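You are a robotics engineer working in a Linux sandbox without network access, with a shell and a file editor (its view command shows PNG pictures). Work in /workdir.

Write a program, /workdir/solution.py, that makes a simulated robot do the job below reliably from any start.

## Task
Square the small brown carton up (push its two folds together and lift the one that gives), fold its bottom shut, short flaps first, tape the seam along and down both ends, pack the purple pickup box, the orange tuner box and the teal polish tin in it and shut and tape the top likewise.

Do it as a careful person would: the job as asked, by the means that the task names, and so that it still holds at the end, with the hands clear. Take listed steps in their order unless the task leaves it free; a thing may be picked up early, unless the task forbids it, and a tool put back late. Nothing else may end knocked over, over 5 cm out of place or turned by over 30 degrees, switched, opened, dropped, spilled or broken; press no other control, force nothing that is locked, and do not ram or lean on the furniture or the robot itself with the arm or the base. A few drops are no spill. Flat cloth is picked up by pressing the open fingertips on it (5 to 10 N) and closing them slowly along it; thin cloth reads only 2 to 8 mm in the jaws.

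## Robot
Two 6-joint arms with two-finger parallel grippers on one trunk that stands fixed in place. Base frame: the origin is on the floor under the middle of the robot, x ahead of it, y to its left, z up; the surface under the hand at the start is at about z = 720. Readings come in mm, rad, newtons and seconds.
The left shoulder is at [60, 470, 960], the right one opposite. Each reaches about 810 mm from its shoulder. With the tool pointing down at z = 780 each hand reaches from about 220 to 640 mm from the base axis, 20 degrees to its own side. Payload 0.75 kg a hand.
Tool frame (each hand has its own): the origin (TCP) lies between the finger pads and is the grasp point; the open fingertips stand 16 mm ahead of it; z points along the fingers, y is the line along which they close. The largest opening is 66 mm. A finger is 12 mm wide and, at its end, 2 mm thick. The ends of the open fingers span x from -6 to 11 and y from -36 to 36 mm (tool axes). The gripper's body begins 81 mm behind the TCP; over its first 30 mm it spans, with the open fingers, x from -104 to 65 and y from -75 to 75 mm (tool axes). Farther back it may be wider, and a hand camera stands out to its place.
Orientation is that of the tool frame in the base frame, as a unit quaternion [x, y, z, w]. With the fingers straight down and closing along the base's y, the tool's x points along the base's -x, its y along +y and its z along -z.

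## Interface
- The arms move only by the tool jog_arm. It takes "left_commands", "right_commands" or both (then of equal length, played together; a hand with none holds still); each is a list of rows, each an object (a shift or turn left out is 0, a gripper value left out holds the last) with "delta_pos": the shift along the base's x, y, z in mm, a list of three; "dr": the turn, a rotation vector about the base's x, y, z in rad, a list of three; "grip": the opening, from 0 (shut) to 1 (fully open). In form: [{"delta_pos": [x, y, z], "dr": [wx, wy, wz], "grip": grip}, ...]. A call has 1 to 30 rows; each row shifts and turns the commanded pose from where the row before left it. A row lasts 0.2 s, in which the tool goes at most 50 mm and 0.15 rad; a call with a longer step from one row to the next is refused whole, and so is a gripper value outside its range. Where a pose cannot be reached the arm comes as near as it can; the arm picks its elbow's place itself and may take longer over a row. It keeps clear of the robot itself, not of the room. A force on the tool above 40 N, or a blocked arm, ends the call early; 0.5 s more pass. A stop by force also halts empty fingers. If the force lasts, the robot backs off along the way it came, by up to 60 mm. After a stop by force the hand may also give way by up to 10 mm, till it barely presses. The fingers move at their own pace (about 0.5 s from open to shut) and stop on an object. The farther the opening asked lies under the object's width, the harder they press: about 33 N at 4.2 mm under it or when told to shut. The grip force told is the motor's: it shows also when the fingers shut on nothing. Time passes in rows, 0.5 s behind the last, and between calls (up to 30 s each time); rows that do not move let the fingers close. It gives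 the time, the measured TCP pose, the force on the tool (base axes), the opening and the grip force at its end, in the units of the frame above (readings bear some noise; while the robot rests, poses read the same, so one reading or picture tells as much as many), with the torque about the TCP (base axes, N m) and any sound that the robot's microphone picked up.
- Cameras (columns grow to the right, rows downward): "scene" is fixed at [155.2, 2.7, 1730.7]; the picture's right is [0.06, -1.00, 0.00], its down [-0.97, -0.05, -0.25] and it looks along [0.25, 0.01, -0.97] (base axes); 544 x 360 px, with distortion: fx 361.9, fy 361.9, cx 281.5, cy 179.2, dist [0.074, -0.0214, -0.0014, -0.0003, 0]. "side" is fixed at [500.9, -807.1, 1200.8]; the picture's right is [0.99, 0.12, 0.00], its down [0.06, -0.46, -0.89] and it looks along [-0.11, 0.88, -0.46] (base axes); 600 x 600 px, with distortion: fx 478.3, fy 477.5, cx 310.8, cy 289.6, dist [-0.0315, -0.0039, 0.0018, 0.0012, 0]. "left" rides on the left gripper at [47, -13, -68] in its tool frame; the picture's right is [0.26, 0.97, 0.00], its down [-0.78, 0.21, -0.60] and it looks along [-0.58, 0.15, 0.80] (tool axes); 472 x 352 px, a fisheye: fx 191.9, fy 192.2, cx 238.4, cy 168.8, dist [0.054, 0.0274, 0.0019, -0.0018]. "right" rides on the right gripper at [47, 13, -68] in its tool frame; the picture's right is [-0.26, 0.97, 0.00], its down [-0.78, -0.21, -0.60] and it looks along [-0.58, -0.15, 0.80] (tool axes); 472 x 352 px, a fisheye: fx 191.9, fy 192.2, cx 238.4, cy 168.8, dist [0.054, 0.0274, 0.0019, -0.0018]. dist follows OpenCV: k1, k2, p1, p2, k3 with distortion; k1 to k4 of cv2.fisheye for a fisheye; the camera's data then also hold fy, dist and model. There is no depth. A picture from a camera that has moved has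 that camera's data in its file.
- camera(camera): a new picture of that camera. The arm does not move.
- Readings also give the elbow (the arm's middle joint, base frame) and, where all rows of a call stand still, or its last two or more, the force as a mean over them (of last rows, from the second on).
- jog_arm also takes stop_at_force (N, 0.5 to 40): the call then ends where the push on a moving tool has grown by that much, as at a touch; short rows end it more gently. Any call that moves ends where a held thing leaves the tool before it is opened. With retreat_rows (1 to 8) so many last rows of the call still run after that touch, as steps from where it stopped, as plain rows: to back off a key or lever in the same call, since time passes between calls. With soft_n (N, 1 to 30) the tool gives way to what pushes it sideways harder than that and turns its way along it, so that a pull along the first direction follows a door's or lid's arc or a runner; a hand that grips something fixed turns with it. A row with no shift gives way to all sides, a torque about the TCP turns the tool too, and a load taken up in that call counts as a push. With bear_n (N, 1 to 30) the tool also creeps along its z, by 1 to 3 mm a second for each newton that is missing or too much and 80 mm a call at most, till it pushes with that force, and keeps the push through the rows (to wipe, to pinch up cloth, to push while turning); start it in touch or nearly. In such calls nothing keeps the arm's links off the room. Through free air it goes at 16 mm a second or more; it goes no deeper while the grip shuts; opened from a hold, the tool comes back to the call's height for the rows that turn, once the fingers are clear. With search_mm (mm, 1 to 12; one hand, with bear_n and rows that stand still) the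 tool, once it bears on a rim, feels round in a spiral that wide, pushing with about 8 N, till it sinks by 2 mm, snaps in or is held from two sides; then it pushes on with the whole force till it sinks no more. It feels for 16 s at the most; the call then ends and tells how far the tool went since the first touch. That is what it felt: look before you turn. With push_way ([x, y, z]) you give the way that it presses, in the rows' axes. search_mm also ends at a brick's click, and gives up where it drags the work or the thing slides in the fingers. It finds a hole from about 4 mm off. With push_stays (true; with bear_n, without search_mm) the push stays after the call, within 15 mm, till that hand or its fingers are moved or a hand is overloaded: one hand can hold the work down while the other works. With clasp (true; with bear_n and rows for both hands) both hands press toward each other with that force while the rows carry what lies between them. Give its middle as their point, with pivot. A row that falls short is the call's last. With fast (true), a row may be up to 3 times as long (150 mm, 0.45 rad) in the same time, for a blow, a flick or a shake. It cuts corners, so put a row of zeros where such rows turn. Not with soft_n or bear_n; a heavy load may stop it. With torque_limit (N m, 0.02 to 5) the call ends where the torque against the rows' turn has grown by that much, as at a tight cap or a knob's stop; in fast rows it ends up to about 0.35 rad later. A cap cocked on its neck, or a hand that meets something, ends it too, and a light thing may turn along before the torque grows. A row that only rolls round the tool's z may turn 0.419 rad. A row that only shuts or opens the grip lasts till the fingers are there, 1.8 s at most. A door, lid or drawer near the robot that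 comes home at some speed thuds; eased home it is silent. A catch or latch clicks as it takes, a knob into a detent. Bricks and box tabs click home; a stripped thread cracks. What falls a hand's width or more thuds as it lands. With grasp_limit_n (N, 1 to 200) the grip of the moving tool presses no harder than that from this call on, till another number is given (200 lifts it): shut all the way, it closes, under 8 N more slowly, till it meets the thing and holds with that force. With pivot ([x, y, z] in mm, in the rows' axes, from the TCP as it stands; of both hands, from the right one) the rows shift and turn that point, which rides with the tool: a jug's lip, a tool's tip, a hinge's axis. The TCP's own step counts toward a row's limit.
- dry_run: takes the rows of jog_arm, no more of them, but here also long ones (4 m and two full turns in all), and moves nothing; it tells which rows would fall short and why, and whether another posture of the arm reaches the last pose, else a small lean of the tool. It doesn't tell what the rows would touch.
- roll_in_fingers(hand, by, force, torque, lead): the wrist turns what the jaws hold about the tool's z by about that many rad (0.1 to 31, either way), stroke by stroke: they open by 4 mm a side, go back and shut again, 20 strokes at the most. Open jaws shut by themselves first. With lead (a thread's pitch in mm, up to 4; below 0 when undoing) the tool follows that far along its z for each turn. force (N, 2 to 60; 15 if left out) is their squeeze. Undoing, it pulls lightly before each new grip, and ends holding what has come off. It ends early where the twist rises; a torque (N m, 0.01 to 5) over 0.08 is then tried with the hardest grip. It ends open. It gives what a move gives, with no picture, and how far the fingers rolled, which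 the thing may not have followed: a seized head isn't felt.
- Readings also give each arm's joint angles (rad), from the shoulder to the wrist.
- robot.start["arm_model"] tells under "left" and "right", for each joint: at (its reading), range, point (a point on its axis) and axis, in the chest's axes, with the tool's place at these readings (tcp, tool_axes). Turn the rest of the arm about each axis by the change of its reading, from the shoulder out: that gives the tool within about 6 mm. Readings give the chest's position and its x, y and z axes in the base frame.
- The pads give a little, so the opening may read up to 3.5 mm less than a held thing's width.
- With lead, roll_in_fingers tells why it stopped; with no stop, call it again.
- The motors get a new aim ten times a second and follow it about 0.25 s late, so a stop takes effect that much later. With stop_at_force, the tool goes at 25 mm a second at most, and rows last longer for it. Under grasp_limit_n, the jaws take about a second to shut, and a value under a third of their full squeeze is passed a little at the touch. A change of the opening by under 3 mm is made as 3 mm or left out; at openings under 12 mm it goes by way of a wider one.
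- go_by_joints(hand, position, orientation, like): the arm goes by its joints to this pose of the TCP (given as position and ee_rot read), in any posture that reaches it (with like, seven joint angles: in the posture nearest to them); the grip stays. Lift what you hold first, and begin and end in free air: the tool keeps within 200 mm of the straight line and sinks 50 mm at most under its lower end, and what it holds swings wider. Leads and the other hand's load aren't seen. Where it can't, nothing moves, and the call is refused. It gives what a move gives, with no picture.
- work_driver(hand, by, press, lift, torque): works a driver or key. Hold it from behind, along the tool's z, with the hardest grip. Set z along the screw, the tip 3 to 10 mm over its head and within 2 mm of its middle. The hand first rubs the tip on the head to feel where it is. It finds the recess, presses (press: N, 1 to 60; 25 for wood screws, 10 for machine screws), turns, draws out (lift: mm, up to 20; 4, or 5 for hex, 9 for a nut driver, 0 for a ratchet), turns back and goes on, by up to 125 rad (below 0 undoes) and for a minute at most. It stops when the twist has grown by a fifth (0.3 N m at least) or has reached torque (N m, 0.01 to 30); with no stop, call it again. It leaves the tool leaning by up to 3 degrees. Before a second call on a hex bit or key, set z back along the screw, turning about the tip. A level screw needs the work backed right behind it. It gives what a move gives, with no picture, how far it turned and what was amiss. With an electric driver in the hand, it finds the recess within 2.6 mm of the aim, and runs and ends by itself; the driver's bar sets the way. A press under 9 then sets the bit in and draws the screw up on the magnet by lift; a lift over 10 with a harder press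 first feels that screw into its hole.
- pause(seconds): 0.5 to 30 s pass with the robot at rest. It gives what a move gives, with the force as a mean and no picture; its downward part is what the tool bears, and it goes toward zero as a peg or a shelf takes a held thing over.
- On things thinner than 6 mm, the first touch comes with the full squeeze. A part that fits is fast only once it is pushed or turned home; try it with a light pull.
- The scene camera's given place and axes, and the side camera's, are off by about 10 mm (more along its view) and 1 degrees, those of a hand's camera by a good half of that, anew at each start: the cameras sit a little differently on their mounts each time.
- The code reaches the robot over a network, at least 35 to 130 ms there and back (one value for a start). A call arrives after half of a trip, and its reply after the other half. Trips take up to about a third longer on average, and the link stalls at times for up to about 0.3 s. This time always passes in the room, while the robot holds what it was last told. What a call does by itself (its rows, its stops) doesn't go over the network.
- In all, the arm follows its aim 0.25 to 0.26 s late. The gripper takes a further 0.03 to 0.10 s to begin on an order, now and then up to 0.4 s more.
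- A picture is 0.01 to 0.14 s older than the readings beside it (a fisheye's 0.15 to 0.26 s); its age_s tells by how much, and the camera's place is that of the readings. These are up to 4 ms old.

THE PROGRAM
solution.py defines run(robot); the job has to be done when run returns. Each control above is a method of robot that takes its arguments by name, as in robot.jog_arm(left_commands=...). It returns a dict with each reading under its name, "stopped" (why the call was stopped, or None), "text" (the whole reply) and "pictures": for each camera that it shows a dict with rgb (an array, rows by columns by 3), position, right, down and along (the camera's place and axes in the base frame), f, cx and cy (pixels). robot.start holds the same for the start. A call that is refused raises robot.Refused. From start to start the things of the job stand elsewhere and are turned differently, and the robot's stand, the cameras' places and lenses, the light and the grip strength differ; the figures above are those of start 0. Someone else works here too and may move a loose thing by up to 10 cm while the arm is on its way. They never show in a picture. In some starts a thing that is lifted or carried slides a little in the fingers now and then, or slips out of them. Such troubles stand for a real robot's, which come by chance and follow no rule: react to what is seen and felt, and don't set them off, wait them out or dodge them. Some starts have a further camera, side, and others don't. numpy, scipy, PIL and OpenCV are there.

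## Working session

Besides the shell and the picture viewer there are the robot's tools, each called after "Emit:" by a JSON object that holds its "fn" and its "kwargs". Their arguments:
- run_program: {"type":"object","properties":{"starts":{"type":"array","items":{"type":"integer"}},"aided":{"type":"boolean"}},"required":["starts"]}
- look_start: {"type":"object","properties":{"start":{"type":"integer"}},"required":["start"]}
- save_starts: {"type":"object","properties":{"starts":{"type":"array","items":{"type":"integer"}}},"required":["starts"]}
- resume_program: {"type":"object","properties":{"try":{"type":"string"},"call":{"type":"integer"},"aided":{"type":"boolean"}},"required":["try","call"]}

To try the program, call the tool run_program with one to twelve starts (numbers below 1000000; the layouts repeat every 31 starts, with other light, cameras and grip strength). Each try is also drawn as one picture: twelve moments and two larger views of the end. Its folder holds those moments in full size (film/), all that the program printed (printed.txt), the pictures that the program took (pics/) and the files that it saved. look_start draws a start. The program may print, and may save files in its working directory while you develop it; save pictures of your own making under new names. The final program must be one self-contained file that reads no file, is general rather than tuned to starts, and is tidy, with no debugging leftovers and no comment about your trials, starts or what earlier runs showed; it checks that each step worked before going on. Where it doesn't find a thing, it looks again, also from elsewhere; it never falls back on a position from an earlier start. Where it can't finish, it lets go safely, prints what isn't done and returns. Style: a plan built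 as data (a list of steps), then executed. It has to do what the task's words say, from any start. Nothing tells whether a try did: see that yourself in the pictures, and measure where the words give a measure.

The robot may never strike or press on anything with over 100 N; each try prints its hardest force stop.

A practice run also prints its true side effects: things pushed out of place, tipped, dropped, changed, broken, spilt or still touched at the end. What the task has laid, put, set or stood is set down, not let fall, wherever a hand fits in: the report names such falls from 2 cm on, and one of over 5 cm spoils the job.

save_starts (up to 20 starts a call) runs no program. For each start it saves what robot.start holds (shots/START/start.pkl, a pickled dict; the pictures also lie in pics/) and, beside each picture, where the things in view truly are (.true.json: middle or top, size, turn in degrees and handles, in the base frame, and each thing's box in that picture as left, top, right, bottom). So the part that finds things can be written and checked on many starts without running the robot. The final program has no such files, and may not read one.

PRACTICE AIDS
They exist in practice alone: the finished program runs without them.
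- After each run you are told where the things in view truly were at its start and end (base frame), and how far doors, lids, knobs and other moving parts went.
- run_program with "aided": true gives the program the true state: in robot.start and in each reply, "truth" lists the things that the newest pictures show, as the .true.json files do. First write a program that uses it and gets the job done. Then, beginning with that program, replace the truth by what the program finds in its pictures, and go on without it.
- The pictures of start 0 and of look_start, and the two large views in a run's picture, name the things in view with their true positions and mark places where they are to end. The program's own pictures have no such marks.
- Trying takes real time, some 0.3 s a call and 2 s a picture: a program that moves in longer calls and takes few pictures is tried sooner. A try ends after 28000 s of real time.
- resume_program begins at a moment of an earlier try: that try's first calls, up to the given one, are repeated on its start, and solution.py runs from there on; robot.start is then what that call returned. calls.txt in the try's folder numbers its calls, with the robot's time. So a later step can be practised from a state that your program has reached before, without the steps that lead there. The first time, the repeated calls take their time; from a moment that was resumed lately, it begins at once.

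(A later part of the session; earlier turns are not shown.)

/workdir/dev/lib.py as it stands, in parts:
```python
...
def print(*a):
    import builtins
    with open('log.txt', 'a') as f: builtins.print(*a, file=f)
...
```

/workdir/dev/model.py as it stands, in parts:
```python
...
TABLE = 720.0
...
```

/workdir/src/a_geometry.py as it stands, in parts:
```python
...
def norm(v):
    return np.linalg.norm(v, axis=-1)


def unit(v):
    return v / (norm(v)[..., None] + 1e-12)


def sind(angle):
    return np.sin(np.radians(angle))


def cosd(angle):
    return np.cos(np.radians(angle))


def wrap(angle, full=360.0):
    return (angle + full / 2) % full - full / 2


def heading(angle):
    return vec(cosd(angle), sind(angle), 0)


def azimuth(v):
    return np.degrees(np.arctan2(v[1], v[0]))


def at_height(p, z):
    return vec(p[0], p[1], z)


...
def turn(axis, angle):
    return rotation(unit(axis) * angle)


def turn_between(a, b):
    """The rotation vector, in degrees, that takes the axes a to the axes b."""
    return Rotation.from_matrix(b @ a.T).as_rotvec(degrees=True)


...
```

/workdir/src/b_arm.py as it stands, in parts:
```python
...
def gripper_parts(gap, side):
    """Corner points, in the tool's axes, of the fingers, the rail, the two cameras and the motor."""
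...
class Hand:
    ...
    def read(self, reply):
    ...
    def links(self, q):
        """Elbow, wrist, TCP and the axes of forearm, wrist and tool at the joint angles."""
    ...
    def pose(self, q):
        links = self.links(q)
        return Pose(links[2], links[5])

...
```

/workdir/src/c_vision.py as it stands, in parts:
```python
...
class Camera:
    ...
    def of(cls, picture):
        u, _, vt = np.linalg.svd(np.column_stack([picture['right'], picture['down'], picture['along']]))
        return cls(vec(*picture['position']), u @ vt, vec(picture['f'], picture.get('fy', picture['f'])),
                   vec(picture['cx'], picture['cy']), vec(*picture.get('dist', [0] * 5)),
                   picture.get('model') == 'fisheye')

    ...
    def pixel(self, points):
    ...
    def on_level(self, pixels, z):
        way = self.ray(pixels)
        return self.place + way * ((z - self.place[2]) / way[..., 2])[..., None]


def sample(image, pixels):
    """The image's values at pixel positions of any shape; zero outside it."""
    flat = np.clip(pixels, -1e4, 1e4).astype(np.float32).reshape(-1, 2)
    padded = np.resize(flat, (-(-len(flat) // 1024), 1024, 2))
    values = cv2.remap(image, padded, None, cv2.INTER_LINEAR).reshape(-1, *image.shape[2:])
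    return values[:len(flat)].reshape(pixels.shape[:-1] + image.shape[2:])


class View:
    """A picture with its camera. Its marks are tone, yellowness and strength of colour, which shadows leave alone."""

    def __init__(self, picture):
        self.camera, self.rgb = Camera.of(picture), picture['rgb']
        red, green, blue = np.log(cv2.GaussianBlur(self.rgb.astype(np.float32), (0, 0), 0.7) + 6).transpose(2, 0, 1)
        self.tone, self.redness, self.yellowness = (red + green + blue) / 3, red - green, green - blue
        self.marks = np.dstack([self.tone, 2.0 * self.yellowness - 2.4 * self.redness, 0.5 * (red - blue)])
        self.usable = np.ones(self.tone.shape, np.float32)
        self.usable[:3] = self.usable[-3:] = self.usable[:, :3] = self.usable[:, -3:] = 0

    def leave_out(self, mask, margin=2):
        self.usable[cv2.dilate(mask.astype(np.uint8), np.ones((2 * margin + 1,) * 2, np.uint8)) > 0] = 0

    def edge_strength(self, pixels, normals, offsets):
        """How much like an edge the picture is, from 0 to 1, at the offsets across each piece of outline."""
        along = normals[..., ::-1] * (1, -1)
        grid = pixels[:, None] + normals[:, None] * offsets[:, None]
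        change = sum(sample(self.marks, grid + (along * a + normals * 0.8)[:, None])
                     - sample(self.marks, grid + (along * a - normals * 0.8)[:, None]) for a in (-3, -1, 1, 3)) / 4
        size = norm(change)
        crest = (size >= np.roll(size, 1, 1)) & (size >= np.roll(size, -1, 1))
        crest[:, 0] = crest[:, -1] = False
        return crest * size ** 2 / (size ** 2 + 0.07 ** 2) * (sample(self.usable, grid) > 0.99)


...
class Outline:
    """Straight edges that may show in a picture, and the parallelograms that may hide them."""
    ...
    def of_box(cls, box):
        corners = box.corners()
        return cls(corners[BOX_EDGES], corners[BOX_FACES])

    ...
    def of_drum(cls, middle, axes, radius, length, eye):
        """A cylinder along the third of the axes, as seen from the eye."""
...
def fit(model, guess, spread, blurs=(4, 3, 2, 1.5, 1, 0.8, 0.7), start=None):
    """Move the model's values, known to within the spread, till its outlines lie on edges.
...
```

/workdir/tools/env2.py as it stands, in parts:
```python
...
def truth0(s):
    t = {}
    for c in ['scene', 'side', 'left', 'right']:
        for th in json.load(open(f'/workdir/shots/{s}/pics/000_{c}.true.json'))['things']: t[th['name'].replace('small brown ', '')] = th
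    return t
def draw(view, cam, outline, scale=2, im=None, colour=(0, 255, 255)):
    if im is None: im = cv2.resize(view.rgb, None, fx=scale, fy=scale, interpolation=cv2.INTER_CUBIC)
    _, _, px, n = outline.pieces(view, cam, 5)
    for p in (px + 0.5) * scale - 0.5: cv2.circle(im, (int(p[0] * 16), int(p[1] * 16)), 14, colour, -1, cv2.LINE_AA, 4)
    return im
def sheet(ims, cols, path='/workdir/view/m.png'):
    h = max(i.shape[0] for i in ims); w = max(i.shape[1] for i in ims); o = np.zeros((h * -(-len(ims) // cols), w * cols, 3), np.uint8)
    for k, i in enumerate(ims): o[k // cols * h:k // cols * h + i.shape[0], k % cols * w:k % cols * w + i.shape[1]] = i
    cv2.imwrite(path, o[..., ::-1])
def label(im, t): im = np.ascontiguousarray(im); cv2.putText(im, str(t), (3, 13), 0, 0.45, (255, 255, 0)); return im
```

View /workdir/view/m.png

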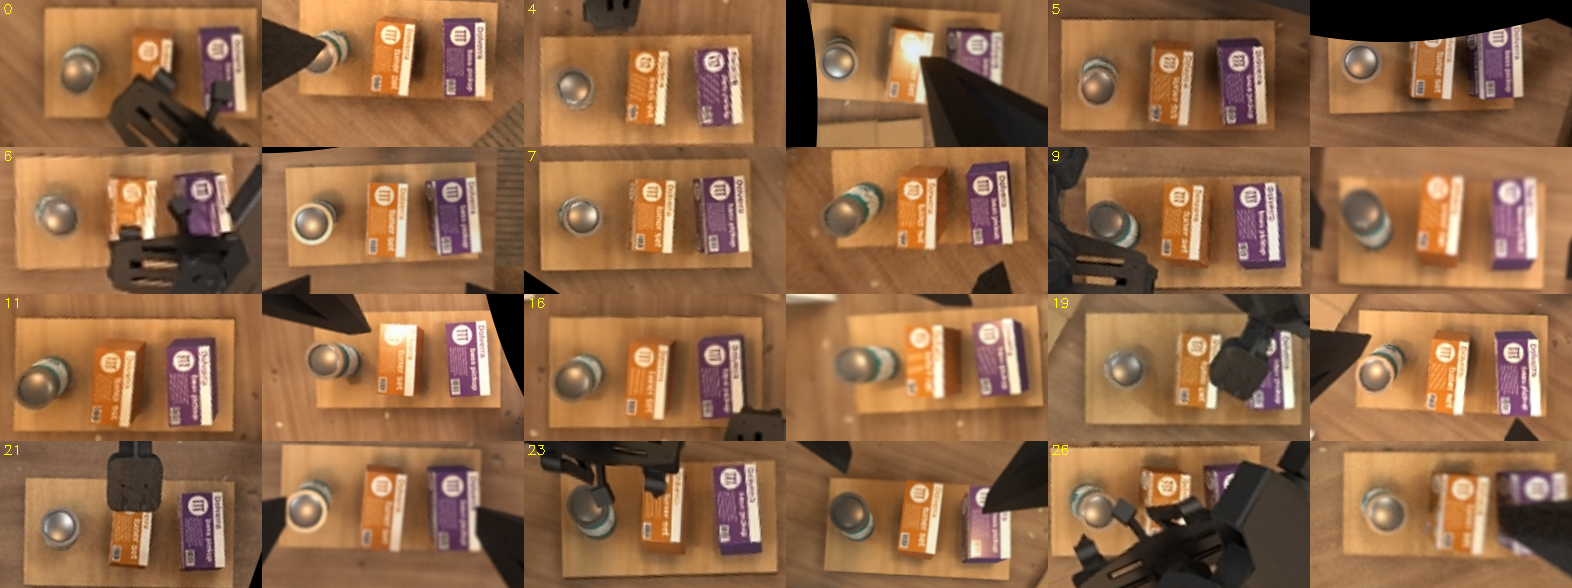

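```bash
cd /workdir && python3 - <<'E'
s = open('src/c_vision.py').read()
old = s[s.index("class View:"):s.index("    def edge_strength(")]
new = '''def above(value, level, softness):
    return np.clip((value - level) / softness + 0.5, 0, 1)


class View:
    """A picture with its camera, and which of its pixels are not taken up by the robot."""

    def __init__(self, picture):
        self.given = self.camera = Camera.of(picture)
        self.rgb, self.hand, self.told = picture['rgb'], None, None
        red, green, blue = np.log(cv2.GaussianBlur(self.rgb.astype(np.float32), (0, 0), 0.7) + 6).transpose(2, 0, 1)
        self.tone, self.redness, self.yellowness = (red + green + blue) / 3, red - green, green - blue
        self.marks = np.dstack([self.tone, 2.0 * self.yellowness - 2.4 * self.redness, 0.5 * (red - blue)])
        self.usable = np.zeros(self.tone.shape, np.float32)
        self.usable[3:-3, 3:-3] = 1
        if self.camera.fisheye:
            rows, columns = np.indices(self.tone.shape)
            self.usable *= np.hypot(columns - self.camera.centre[0], rows - self.camera.centre[1]) < 226

    def leave_out(self, points, margin=3):
        """Ignore the pixels covered by the convex body with these corners."""
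        pairs = (points[:, None] + points[None]).reshape(-1, 3) / 2
        ahead = pairs[unit(pairs - self.camera.place) @ self.camera.axes[:, 2] > 0.15]
        if len(ahead):
            hull = cv2.convexHull(np.round(self.camera.pixel(ahead)).astype(np.int32))
            cv2.fillPoly(self.usable, [hull], 0)
            cv2.polylines(self.usable, [hull], True, 0, 2 * margin + 1)

    def colours(self):
        """How much each pixel is of each named colour, from 0 to 1, judged against the table's own colour."""
        x, y = np.meshgrid(np.arange(220, 590, 8.0), np.arange(-600, 380, 8.0))
        pixels = self.camera.pixel(np.dstack([x, y, np.full_like(x, TABLE)]))
        planes = np.dstack([self.tone, self.redness, self.yellowness])
        seen = sample(planes, pixels)[sample(self.usable, pixels) > 0.99]
        tone, redness, yellowness = np.median(seen if len(seen) > 50 else planes[self.usable > 0], axis=0)
        r, y = (self.redness - redness) / (redness + yellowness), (self.yellowness - yellowness) / (redness + yellowness)
        hue = np.degrees(np.arctan2(self.yellowness, self.redness) - np.arctan2(yellowness, redness))
        return {'card': above(hue, 4.5, 5) * above(r + y, -0.45, 0.2) * above(-hue, -25, 5),
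                'purple': above(-y, 0.65, 0.3) * above(r, -0.45, 0.2),
                'orange': above(r + y, 0.55, 0.4) * above(y, 0.2, 0.2),
                'red': above(r, 0.55, 0.3) * above(-y, -0.3, 0.3),
                'white': above(-r - y, 0.35, 0.2) * above(self.tone - tone, 0.4, 0.2),
                'grey': above(-r - y, 0.25, 0.3)}

'''
s = s.replace(old, new)
s += '''

def slab(a, b, length, width):
    """The distance from a rectangle in a thing's top, below zero inside it."""
    return lambda u, v: np.maximum(np.abs(u - a) - length / 2, np.abs(v - b) - width / 2)


def disc(a, b, radius):
    return lambda u, v: np.hypot(u - a, v - b) - radius


def locate(view, paint, z, around, radius, yaws, cell=3.0):
    """Where at the height z, and how turned, the patches of colour stand out best from what is round them."""
    reach = np.arange(-70, 71) * cell
    u, v = np.meshgrid(reach, reach)
    half = int(max(np.hypot(u, v)[shape(u, v) < 15].max() for _, shape in paint) / cell) + 1
    u, v = np.meshgrid(*[np.arange(-half, half + 1) * cell] * 2)
    x, y = np.meshgrid(*[np.arange(-int(radius / cell) - half, int(radius / cell) + half + 1) * cell] * 2)
    pixels = view.camera.pixel(at_height(around, z) + x[..., None] * X + y[..., None] * Y)
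    colours, usable = view.colours(), sample(view.usable, pixels)
    maps = {name: (sample(colours[name].astype(np.float32), pixels) - 0.4) * usable for name, _ in paint}
    best = (-np.inf,)
    for yaw in yaws:
        score = 0
        for name, shape in paint:
            d = shape(u * cosd(yaw) + v * sind(yaw), v * cosd(yaw) - u * sind(yaw))
            inside, ring = d < 0, (d > 2) & (d < 15)
            kernel = (inside / inside.sum() - ring / ring.sum()) / len(paint)
            score = score + cv2.matchTemplate(maps[name], kernel.astype(np.float32), cv2.TM_CCORR)
        row, column = np.unravel_index(score.argmax(), score.shape)
        if score[row, column] > best[0]:
            place = at_height(around, z) + vec(x[0, column + half], y[row + half, 0], 0)
            best = (score[row, column], place, yaw)
    return best
'''
open('src/c_vision.py', 'w').write(s)
E
cat > src/d_things.py <<'E'


# ---------------------------------------------------------------------------------------------------------------------
# The things of the job
# ---------------------------------------------------------------------------------------------------------------------
LONG, SHORT, FLAP, CARD = 210.0, 140.0, 70.0, 3.5
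LONG_HINGE, SHORT_HINGE = 50.5, 47.0
TOP, BOTTOM = -1, 1


@dataclass
class Thing:
    middle: np.ndarray
    axes: np.ndarray

    @property
    def yaw(self):
        return azimuth(self.axes[:, 0])

    def moved(self, by):
        """Shifted by the first two values and turned about the upright by the third."""
        return replace(self, middle=self.middle + at_height(by, 0), axes=turn(Z, by[2]) @ self.axes)

    def placed(self, place, yaw):
        return self.moved([*(place - self.middle)[:2], yaw - self.yaw])

    def point(self, *local):
        return self.middle + self.axes @ vec(*local)


@dataclass
class Block(Thing):
    """A box of goods, whose top has a white strip along one side, or the board that the goods lie on."""
    size: np.ndarray
    colour: str

    def boxes(self):
        return [Box(self.middle, self.axes, self.size)]

    def paint(self):
        length, width, _ = self.size
        if self.colour == 'card':
            return [('card', slab(0, 0, length, width))]
        return [(self.colour, slab(0, -width / 8, length, width * 3 / 4)), ('white', slab(0, width * 3 / 8, length, width / 4))]

    def outline(self, eye):
        outline = Outline.of_box(self.boxes()[0])
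        if self.colour != 'card':
            strip = [self.point(*self.size * (end, 0.25, 0.5)) for end in (-0.5, 0.5)]
            outline.edges = np.concatenate([outline.edges, [strip]])
        return outline


@dataclass
class Tin(Block):
    def paint(self):
        return [('grey', disc(0, 0, self.size[0] / 2))]

    def outline(self, eye):
        return Outline.of_drum(self.middle, self.axes, self.size[0] / 2, self.size[2], eye)


@dataclass
class Gun(Thing):
    """The tape gun. Its first axis runs from the handle to the roller, its third along the roller."""
    size = vec(307, 125, 58)
    ROLLER, GRIP = vec(142.5, -51.5, 0), vec(-46, -18, -8)

    def boxes(self):
        return [Box(self.point(*middle), self.axes, vec(*size)) for middle, size in (
            ((-85, -18, -10), (140, 26, 38)), ((40, 6, 0), (118, 118, 58)), ((125, -40, 0), (60, 46, 58)))]

    def paint(self):
        return [('red', slab(-85, -18, 135, 26)), ('red', disc(40, 8.5, 36))]

    def outline(self, eye, g=(40, 8.5, 0, 54, 50, 38, -85, -18, -10, 135, 22, 34)):
        roll = Outline.of_drum(self.point(*g[:3]), self.axes, g[3], g[4], eye)
        hub = Outline.of_drum(self.point(*g[:3]), self.axes, g[5], g[4] + 2, eye)
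        return roll + hub + Outline.of_box(Box(self.point(*g[6:9]), self.axes, vec(*g[9:])))


@dataclass
class Carton(Thing):
    """Its axes run along the front wall, from front to back and to the bottom end. Shear is the angle at its folds.

    Bends holds how far the flaps are folded in: by end (top, bottom) and by wall (front, right, back, left)."""
    shear: float
    bends: np.ndarray

    @property
    def slant(self):
        return self.axes @ vec(cosd(self.shear), sind(self.shear), 0)

    @property
    def upper_end(self):
        return BOTTOM if self.axes[2, 2] > 0 else TOP

    def at(self, along, across, height=0):
        """A point by its shares of the half length and half width, and by mm toward the bottom end."""
        return self.middle + self.axes[:, 0] * along * LONG / 2 + self.slant * across * SHORT / 2 + self.axes[:, 2] * height

    def faces(self):
        """The four walls, then the flaps of the top and the bottom; the first side of a flap is its hinge."""
        corners, down = [self.at(*c) for c in ((-1, -1), (1, -1), (1, 1), (-1, 1))], self.axes[:, 2]
        walls, flaps = [], {TOP: [], BOTTOM: []}
        for k in range(4):
            along = unit(corners[(k + 1) % 4] - corners[k])
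            out = np.cross(along, down)
            a, b = corners[k] + (out - along) * CARD / 2, corners[(k + 1) % 4] + (out + along) * CARD / 2
            half = down * (SHORT_HINGE if k % 2 else LONG_HINGE)
            walls.append([a - half, b - half, b + half, a + half])
            for end, bend in zip((TOP, BOTTOM), self.bends[:, k]):
                leaf = FLAP * (down * end * cosd(bend) - out * sind(bend))
                c, d = a + along * 4 + half * end, b - along * 4 + half * end
                flaps[end].append([c, d, d + leaf, c + leaf])
        return np.array(walls + flaps[TOP] + flaps[BOTTOM])

    def boxes(self):
        return [Box(f.mean(0), np.column_stack([unit(f[1] - f[0]), unit(f[3] - f[0]), unit(np.cross(f[1] - f[0], f[3] - f[0]))]),
                    vec(norm(f[1] - f[0]), norm(f[3] - f[0]), 2 * CARD)) for f in self.faces()]

    def paint(self):
        return [('card', slab(0, 0, LONG + SHORT, 2 * (LONG_HINGE + FLAP)))]

    def outline(self, eye):
        faces = self.faces()
        edges = np.stack([faces, np.roll(faces, -1, 1)], 2)
        creased = self.bends.ravel() > 15
        return Outline(np.concatenate([edges[:4, 1], edges[4:, 1:].reshape(-1, 2, 3), edges[4:, 0][creased]]), faces)


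def flat_carton():
    return Carton(vec(0, 0, TABLE + 6), np.column_stack([X, Z, -Y]), 2.0, np.zeros((2, 4)))


def goods():
    def on_board(kind, size, colour):
        return kind(vec(0, 0, TABLE + 9 + size[2] / 2), np.eye(3), vec(*size), colour)

    return {'purple box': on_board(Block, (100, 55, 40), 'purple'), 'orange box': on_board(Block, (95, 50, 45), 'orange'),
            'tin': on_board(Tin, (52, 52, 50), 'grey')}


def outline_of(things, eye):
    outlines = [thing.outline(eye) for thing in things]
    return sum(outlines[1:], outlines[0])
E
cat > src/e_sight.py <<'E'


# ---------------------------------------------------------------------------------------------------------------------
# Looking: pictures, finding things in them, and the calibration of cameras and joints
# ---------------------------------------------------------------------------------------------------------------------
def mounted(view, zero_error, mount_error):
    """Where a hand's camera truly was, given the errors of the joints' zeros and of its mount."""
    told, true = view.hand.pose(view.told), view.hand.pose(view.told + zero_error)
    camera = view.given.moved(np.r_[told.R @ mount_error[:3], told.R @ mount_error[3:]])
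    return camera.moved(np.r_[true.p - told.p, turn_between(told.R, true.R)], told.p)


def view_of(picture, name, hands, scene_error):
    view = View(picture)
    view.hand = next((hand for hand in hands if hand.name == name), None)
    if view.hand:
        view.told = view.hand.joints - view.hand.zero_error
        view.camera = mounted(view, view.hand.zero_error, view.hand.mount_error)
    else:
        view.camera = view.given.moved(scene_error)
    for hand in hands:
        elbow, wrist, tcp, forearm, _, tool = hand.links(hand.joints)
        parts = gripper_parts(hand.gap, hand.side)
        for part in parts[:3] if hand is view.hand else parts:
            view.leave_out(tcp + part @ tool.T, 7 if hand is view.hand else 2)
        if hand is not view.hand:
            cube = CORNERS @ forearm.T * 36
            for a, b in ((hand.shoulder, elbow), (elbow, wrist), (wrist, tcp - tool[:, 2] * 150)):
                view.leave_out(np.concatenate([a + cube, b + cube]), 2)
    return view


def refine(things, views, shift=12, angle=4, others=()):
    """The things moved onto their edges in the views, and how well they match there."""
    def moved(values):
        return [thing.moved(values[3 * i:]) for i, thing in enumerate(things)]

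    def model(values):
        cameras = [view.camera.moved(by) for view, by in zip(views, values[3 * len(things):].reshape(-1, 6))]
        return [(view, camera, outline_of(moved(values), camera.place)) for view, camera in zip(views, cameras)]

    spread = np.concatenate([[shift, shift, 0 if isinstance(thing, Tin) else angle] for thing in things]
                            + [[2, 2, 2, 0.4, 0.4, 0.4] if view.hand else np.zeros(6) for view in views])
    result = fit(model, np.zeros(len(spread)), spread)
    return moved(result.values), result


def spot(thing, view, around, radius):
    """Find a thing that lies on the table by its colours and then its edges, or None."""
    top = TABLE + 8 if isinstance(thing, Carton) else thing.middle[2] + thing.size[2] / 2
    plain = len(thing.paint()) == 1
    yaws = [0] if isinstance(thing, Tin) else range(0, 180 if plain else 360, 4 if plain else 6)
    score, place, yaw = locate(view, thing.paint(), top, around, radius, yaws, 4.0 if plain and len(yaws) > 1 else 2.5)
    turns = (0, 180) if isinstance(thing, Carton) else (0,)
    (found,), result = max((refine([thing.placed(place, yaw + extra)], [view]) for extra in turns), key=lambda r: r[1].score)
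    found.note = (round(score, 2), round(result.match, 2), result.count)
    return found


def find_leaflet(view):
    """A leaning wall that stands for the leaflet, set on the edge of its white face that is nearest to the robot."""
    white = cv2.morphologyEx((view.colours()['white'] * view.usable > 0.7).astype(np.uint8), cv2.MORPH_CLOSE, np.ones((5, 5)))
    _, labels, stats, _ = cv2.connectedComponentsWithStats(white)
    points = view.camera.on_level(np.argwhere(labels > 0)[:, ::-1], TABLE)
    inside = (points[:, 0] > 480) & (points[:, 0] < 1100) & (np.abs(points[:, 1]) < 650)
    parts = labels[labels > 0]
    if inside.sum() < 300:
        return []
    hull = cv2.convexHull(points[inside & (parts == np.bincount(parts[inside]).argmax()), :2].astype(np.float32))[:, 0]
    hull = cv2.approxPolyDP(hull, 8, True)[:, 0]
    a, b = max(zip(hull, np.roll(hull, -1, 0)), key=lambda side: side[0][1] - side[1][1])
    axes = turn(Z, azimuth(a - b) - 90) @ turn(Y, 20)
    return [Box(at_height((a + b) / 2, TABLE) + axes @ vec(50, 0, 140), axes, vec(100, max(norm(a - b), 420) + 30, 300))]


def calibrate(things, scene, views, hands):
    """Fit the scene camera's place, the joints' zeros and the cameras' mounts so that all views agree on the things."""
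    own = [1.5, 1.5, 1.5, 0.3, 0.3, 0.3]
    starts = {}
    for view in views:
        outline = outline_of(things, view.camera.place)

        def alone(by):
            return [(view, view.camera.moved(by), outline)]

        spread, tries = [16] * 3 + [4] * 3, np.concatenate([np.zeros((1, 3)), CORNERS * 3, np.eye(3) * 6, np.eye(3) * -6])
        rough = max((fit(alone, np.zeros(6), spread, (7, 6, 5, 4, 3, 2, 1.5), np.r_[0, 0, 0, angles]) for angles in tries),
                    key=lambda result: result.score)
        fine = fit(alone, np.zeros(6), spread, (2, 1.5, 1, 1), rough.values)
        if fine.match > 0.42 and fine.count > 80:
            starts[view] = fine.values

    def parts(values):
        arms = {hand: (np.radians(values[6 + 12 * i:][:6]), values[12 + 12 * i:][:6]) for i, hand in enumerate(hands)}
        moved = [thing.moved(values[30 + 3 * i:]) for i, thing in enumerate(things)]
        return values[:6], arms, moved, values[30 + 3 * len(things):].reshape(-1, 6)

    def model(values):
        scene_error, arms, moved, wobbles = parts(values)
        cameras = [scene.given.moved(scene_error)] + [
            mounted(view, *arms[view.hand]).moved(by) for view, by in zip(starts, wobbles)]
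        outline = outline_of(moved, None)
        return [(view, camera, outline) for view, camera in zip([scene, *starts], cameras)]

    while True:
        spread = np.r_[[10] * 3, [1] * 3, [1.5, 1.5, 1.5, 4, 1.5, 3, 4, 4, 7, 0.6, 0.6, 0.6] * 2,
                       [30, 30, 3] * len(things), own * len(starts)]
        start = np.concatenate([np.zeros(30 + 3 * len(things)), *starts.values()])
        scene_error, arms, moved, wobbles = parts(fit(model, np.zeros(len(spread)), spread, (1, 1.5, 1.5, 1, 1, 0.8), start).values)
        odd = norm(wobbles / own)
        if not len(odd) or odd.max() < 5.5:
            return scene_error, arms, moved, list(starts), odd
        del starts[list(starts)[odd.argmax()]]
E
cat > tools/t_spot.py <<'E'
exec(open('/workdir/tools/env2.py').read())
NAMES = {'carton': 'carton', 'board': 'order board', 'purple box': 'purple pickup box', 'orange box': 'orange tuner box', 'tin': 'teal polish tin', 'gun': 'red tape gun'}
def survey(v):
    out = {'carton': spot(flat_carton(), v, vec(400, -150, 0), 260)}; leaf = find_leaflet(v); keep = v.usable.copy()
    v.leave_out(out['carton'].faces().reshape(-1, 3), 1)
    for b in leaf: v.leave_out(b.corners(), 0)
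    out['board'] = spot(Block(vec(0, 0, TABLE + 4.5), np.eye(3), vec(150, 290, 9), 'card'), v, vec(420, 220, 0), 260)
    for k, g in goods().items(): out[k] = spot(g, v, out['board'].middle, 220); v.leave_out(out[k].boxes()[0].corners(), 1)
    out['gun'] = spot(Gun(vec(0, 0, TABLE + 29), np.eye(3)), v, vec(400, -480, 0), 220); v.usable = keep
    return out, leaf
if __name__ == '__main__':
  ims = []
  for s in range(31):
    r = start(s); t = truth0(s); H = [Hand('left'), Hand('right')]; [h.read(r) for h in H]; v = view_of(r['pictures']['scene'], 'scene', H, np.zeros(6)); t0 = time.time(); out, leaf = survey(v); print(s, end=' ')
    for k, o in out.items():
        e = ''
        if NAMES[k] in t: T = t[NAMES[k]]; c = vec(*T['centre']) + (heading(T['yaw']) * 70 if k == 'carton' else 0); e = '%d/%d' % (norm((c - o.middle)[:2]), 0 if k == 'tin' else wrap(o.yaw - T['yaw'], 180 if k == 'board' else 360))
        print(k[0], e, '%d,%d' % (o.note[0] * 100, o.note[1] * 100), end=' | ')
    print(leaf[0].middle[:2].astype(int) if leaf else None)
    if s in (1, 2, 3, 6, 12, 17, 19, 22, 28):
        im = (v.rgb * (0.5 + 0.5 * v.usable[..., None])).astype(np.uint8); im = draw(v, v.camera, outline_of(list(out.values()), v.camera.place) + Outline.of_box(leaf[0]), 1, im); ims.append(label(im, s))
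  sheet(ims, 3); print(time.time() - t0)
E
python3 tools/t_spot.py
```

```text
0 c 180/-47 22,13 | b 25/0 24,75 | p 25/0 39,77 | o 233/67 16,26 | t 27/0 71,54 | g  19,82 | [761 -56]
1 c  42,48 | b 82/82 30,28 | p 107/-5 30,75 | o 54/-85 18,52 | t 137/0 33,31 | g  87,51 | [ 781 -152]
2 c  43,60 | b 17/0 42,46 | p 21/-1 49,88 | o 24/5 24,53 | t 15/0 76,46 | g  84,37 | [ 806 -229]
3 c  19,16 | b 91/-17 18,19 | p 12/0 58,85 | o 194/148 17,26 | t 197/0 19,34 | g  15,4 | [ 767 -144]
4 c 20/0 45,77 | b 20/0 54,76 | p 19/0 61,78 | o 19/1 46,84 | t 20/0 72,60 | g  80,49 | [ 807 -112]
5 c 18/-1 19,56 | b 20/0 44,83 | p 21/0 72,80 | o 20/0 51,80 | t 16/0 75,52 | g  67,49 | [ 739 -133]
6 c 4/2 28,60 | b 5/1 41,86 | p 226/-102 17,12 | o 24/-46 17,28 | t 6/0 63,39 | g  79,52 | [743   4]
7 c 4/0 74,74 | b 6/0 57,70 | p 6/0 63,89 | o 6/0 48,74 | t 4/0 72,74 | g  79,44 | [ 748 -168]
8 c 9/0 22,70 | b 8/0 34,81 | p 7/0 69,73 | o 8/0 52,77 | t 8/0 81,49 | g  44,61 | [787 -57]
9 c 8/0 34,67 | b 4/0 33,79 | p 5/0 71,86 | o 40/177 52,33 | t 5/0 40,69 | g 5/-6 58,50 | [ 702 -269]
10 c  26,72 | b 34/0 37,80 | p 31/0 70,67 | o 55/-2 39,51 | t 44/0 75,41 | g 28/0 51,50 | [780 -56]
11 c 310/-118 20,22 | b 113/-77 18,25 | p 33/0 69,76 | o 24/0 42,55 | t 9/0 64,36 | g 137/-25 15,13 | [790  19]
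12 c 15/0 26,65 | b 16/0 29,72 | p 16/0 50,82 | o 17/1 55,74 | t 25/0 70,49 | g  33,33 | [ 739 -132]
13 c 15/0 39,56 | b 20/0 32,72 | p 19/0 45,72 | o 199/-163 17,51 | t 16/0 27,54 | g  16,8 | [ 825 -149]
14 c 15/0 28,68 | b 303/70 18,23 | p 15/-3 15,90 | o 79/-82 12,67 | t 320/0 18,27 | g  16,16 | [768 -86]
15 c 5/0 30,63 | b 72/-76 22,10 | p 141/166 26,55 | o 163/172 10,11 | t 3/0 27,74 | g  25,20 | [ 780 -159]
16 c 21/0 39,71 | b 21/0 43,81 | p 20/0 43,76 | o 22/0 48,65 | t 17/0 67,59 | g 26/-8 65,46 | [826 -74]
17 c 31/0 41,41 | b 318/-3 15,15 | p 471/37 9,13 | o 348/44 14,15 | t 239/0 18,15 | g  30,26 | [721 -90]
18 c 24/178 42,52 | b 52/0 33,59 | p 30/0 72,75 | o 19/0 39,45 | t 23/0 54,50 | g 21/0 65,54 | [ 821 -112]
19 c 26/0 61,68 | b 26/0 45,89 | p 27/-1 42,71 | o 44/63 29,32 | t 26/0 51,49 | g 34/0 82,45 | [730 -54]
20 c 283/-13 23,11 | b 249/-82 20,15 | p 10/-5 22,42 | o 6/0 41,66 | t 378/0 22,15 | g  80,43 | [815 -11]
21 c 14/0 65,62 | b 17/-1 52,48 | p 20/0 73,63 | o 45/0 50,60 | t 18/0 87,66 | g 19/-7 73,50 | [ 841 -132]
22 c  25,54 | b 14/0 48,45 | p 17/0 52,67 | o 15/0 50,68 | t 18/0 70,43 | g  15,18 | [ 828 -178]
23 c 22/0 44,37 | b 15/1 34,75 | p 18/0 70,85 | o 10/0 43,56 | t 26/0 20,20 | g 127/-39 16,16 | [ 808 -140]
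24 c 8/0 43,73 | b 7/0 44,86 | p 166/12 18,12 | o 5/0 28,60 | t 6/0 60,55 | g  82,42 | [ 787 -189]
25 c 15/0 48,66 | b 12/0 38,88 | p 109/-5 19,48 | o 57/-179 17,52 | t 13/0 65,60 | g  24,61 | [ 815 -196]
26 c 9/0 37,73 | b 12/0 31,74 | p 171/118 16,36 | o 110/128 16,18 | t 158/0 60,31 | g 3/-5 79,47 | [ 748 -107]
27 c 11/0 35,59 | b  45,66 | p 111/-8 35,70 | o 98/-59 19,47 | t 13/0 77,51 | g  76,56 | [894 -97]
28 c 232/-33 19,11 | b 49/-42 18,18 | p 244/-157 16,16 | o 175/130 15,24 | t 272/0 34,39 | g  35,45 | [ 735 -140]
29 c 6/0 30,60 | b 5/0 40,89 | p 5/1 29,87 | o 19/19 18,30 | t 5/0 61,62 | g  25,22 | [785 -70]
30 c 32/-179 47,51 | b 30/0 29,77 | p 28/0 51,86 | o 123/138 18,40 | t 23/0 38,45 | g  83,45 | [778 -63]
0.5424363613128662
```

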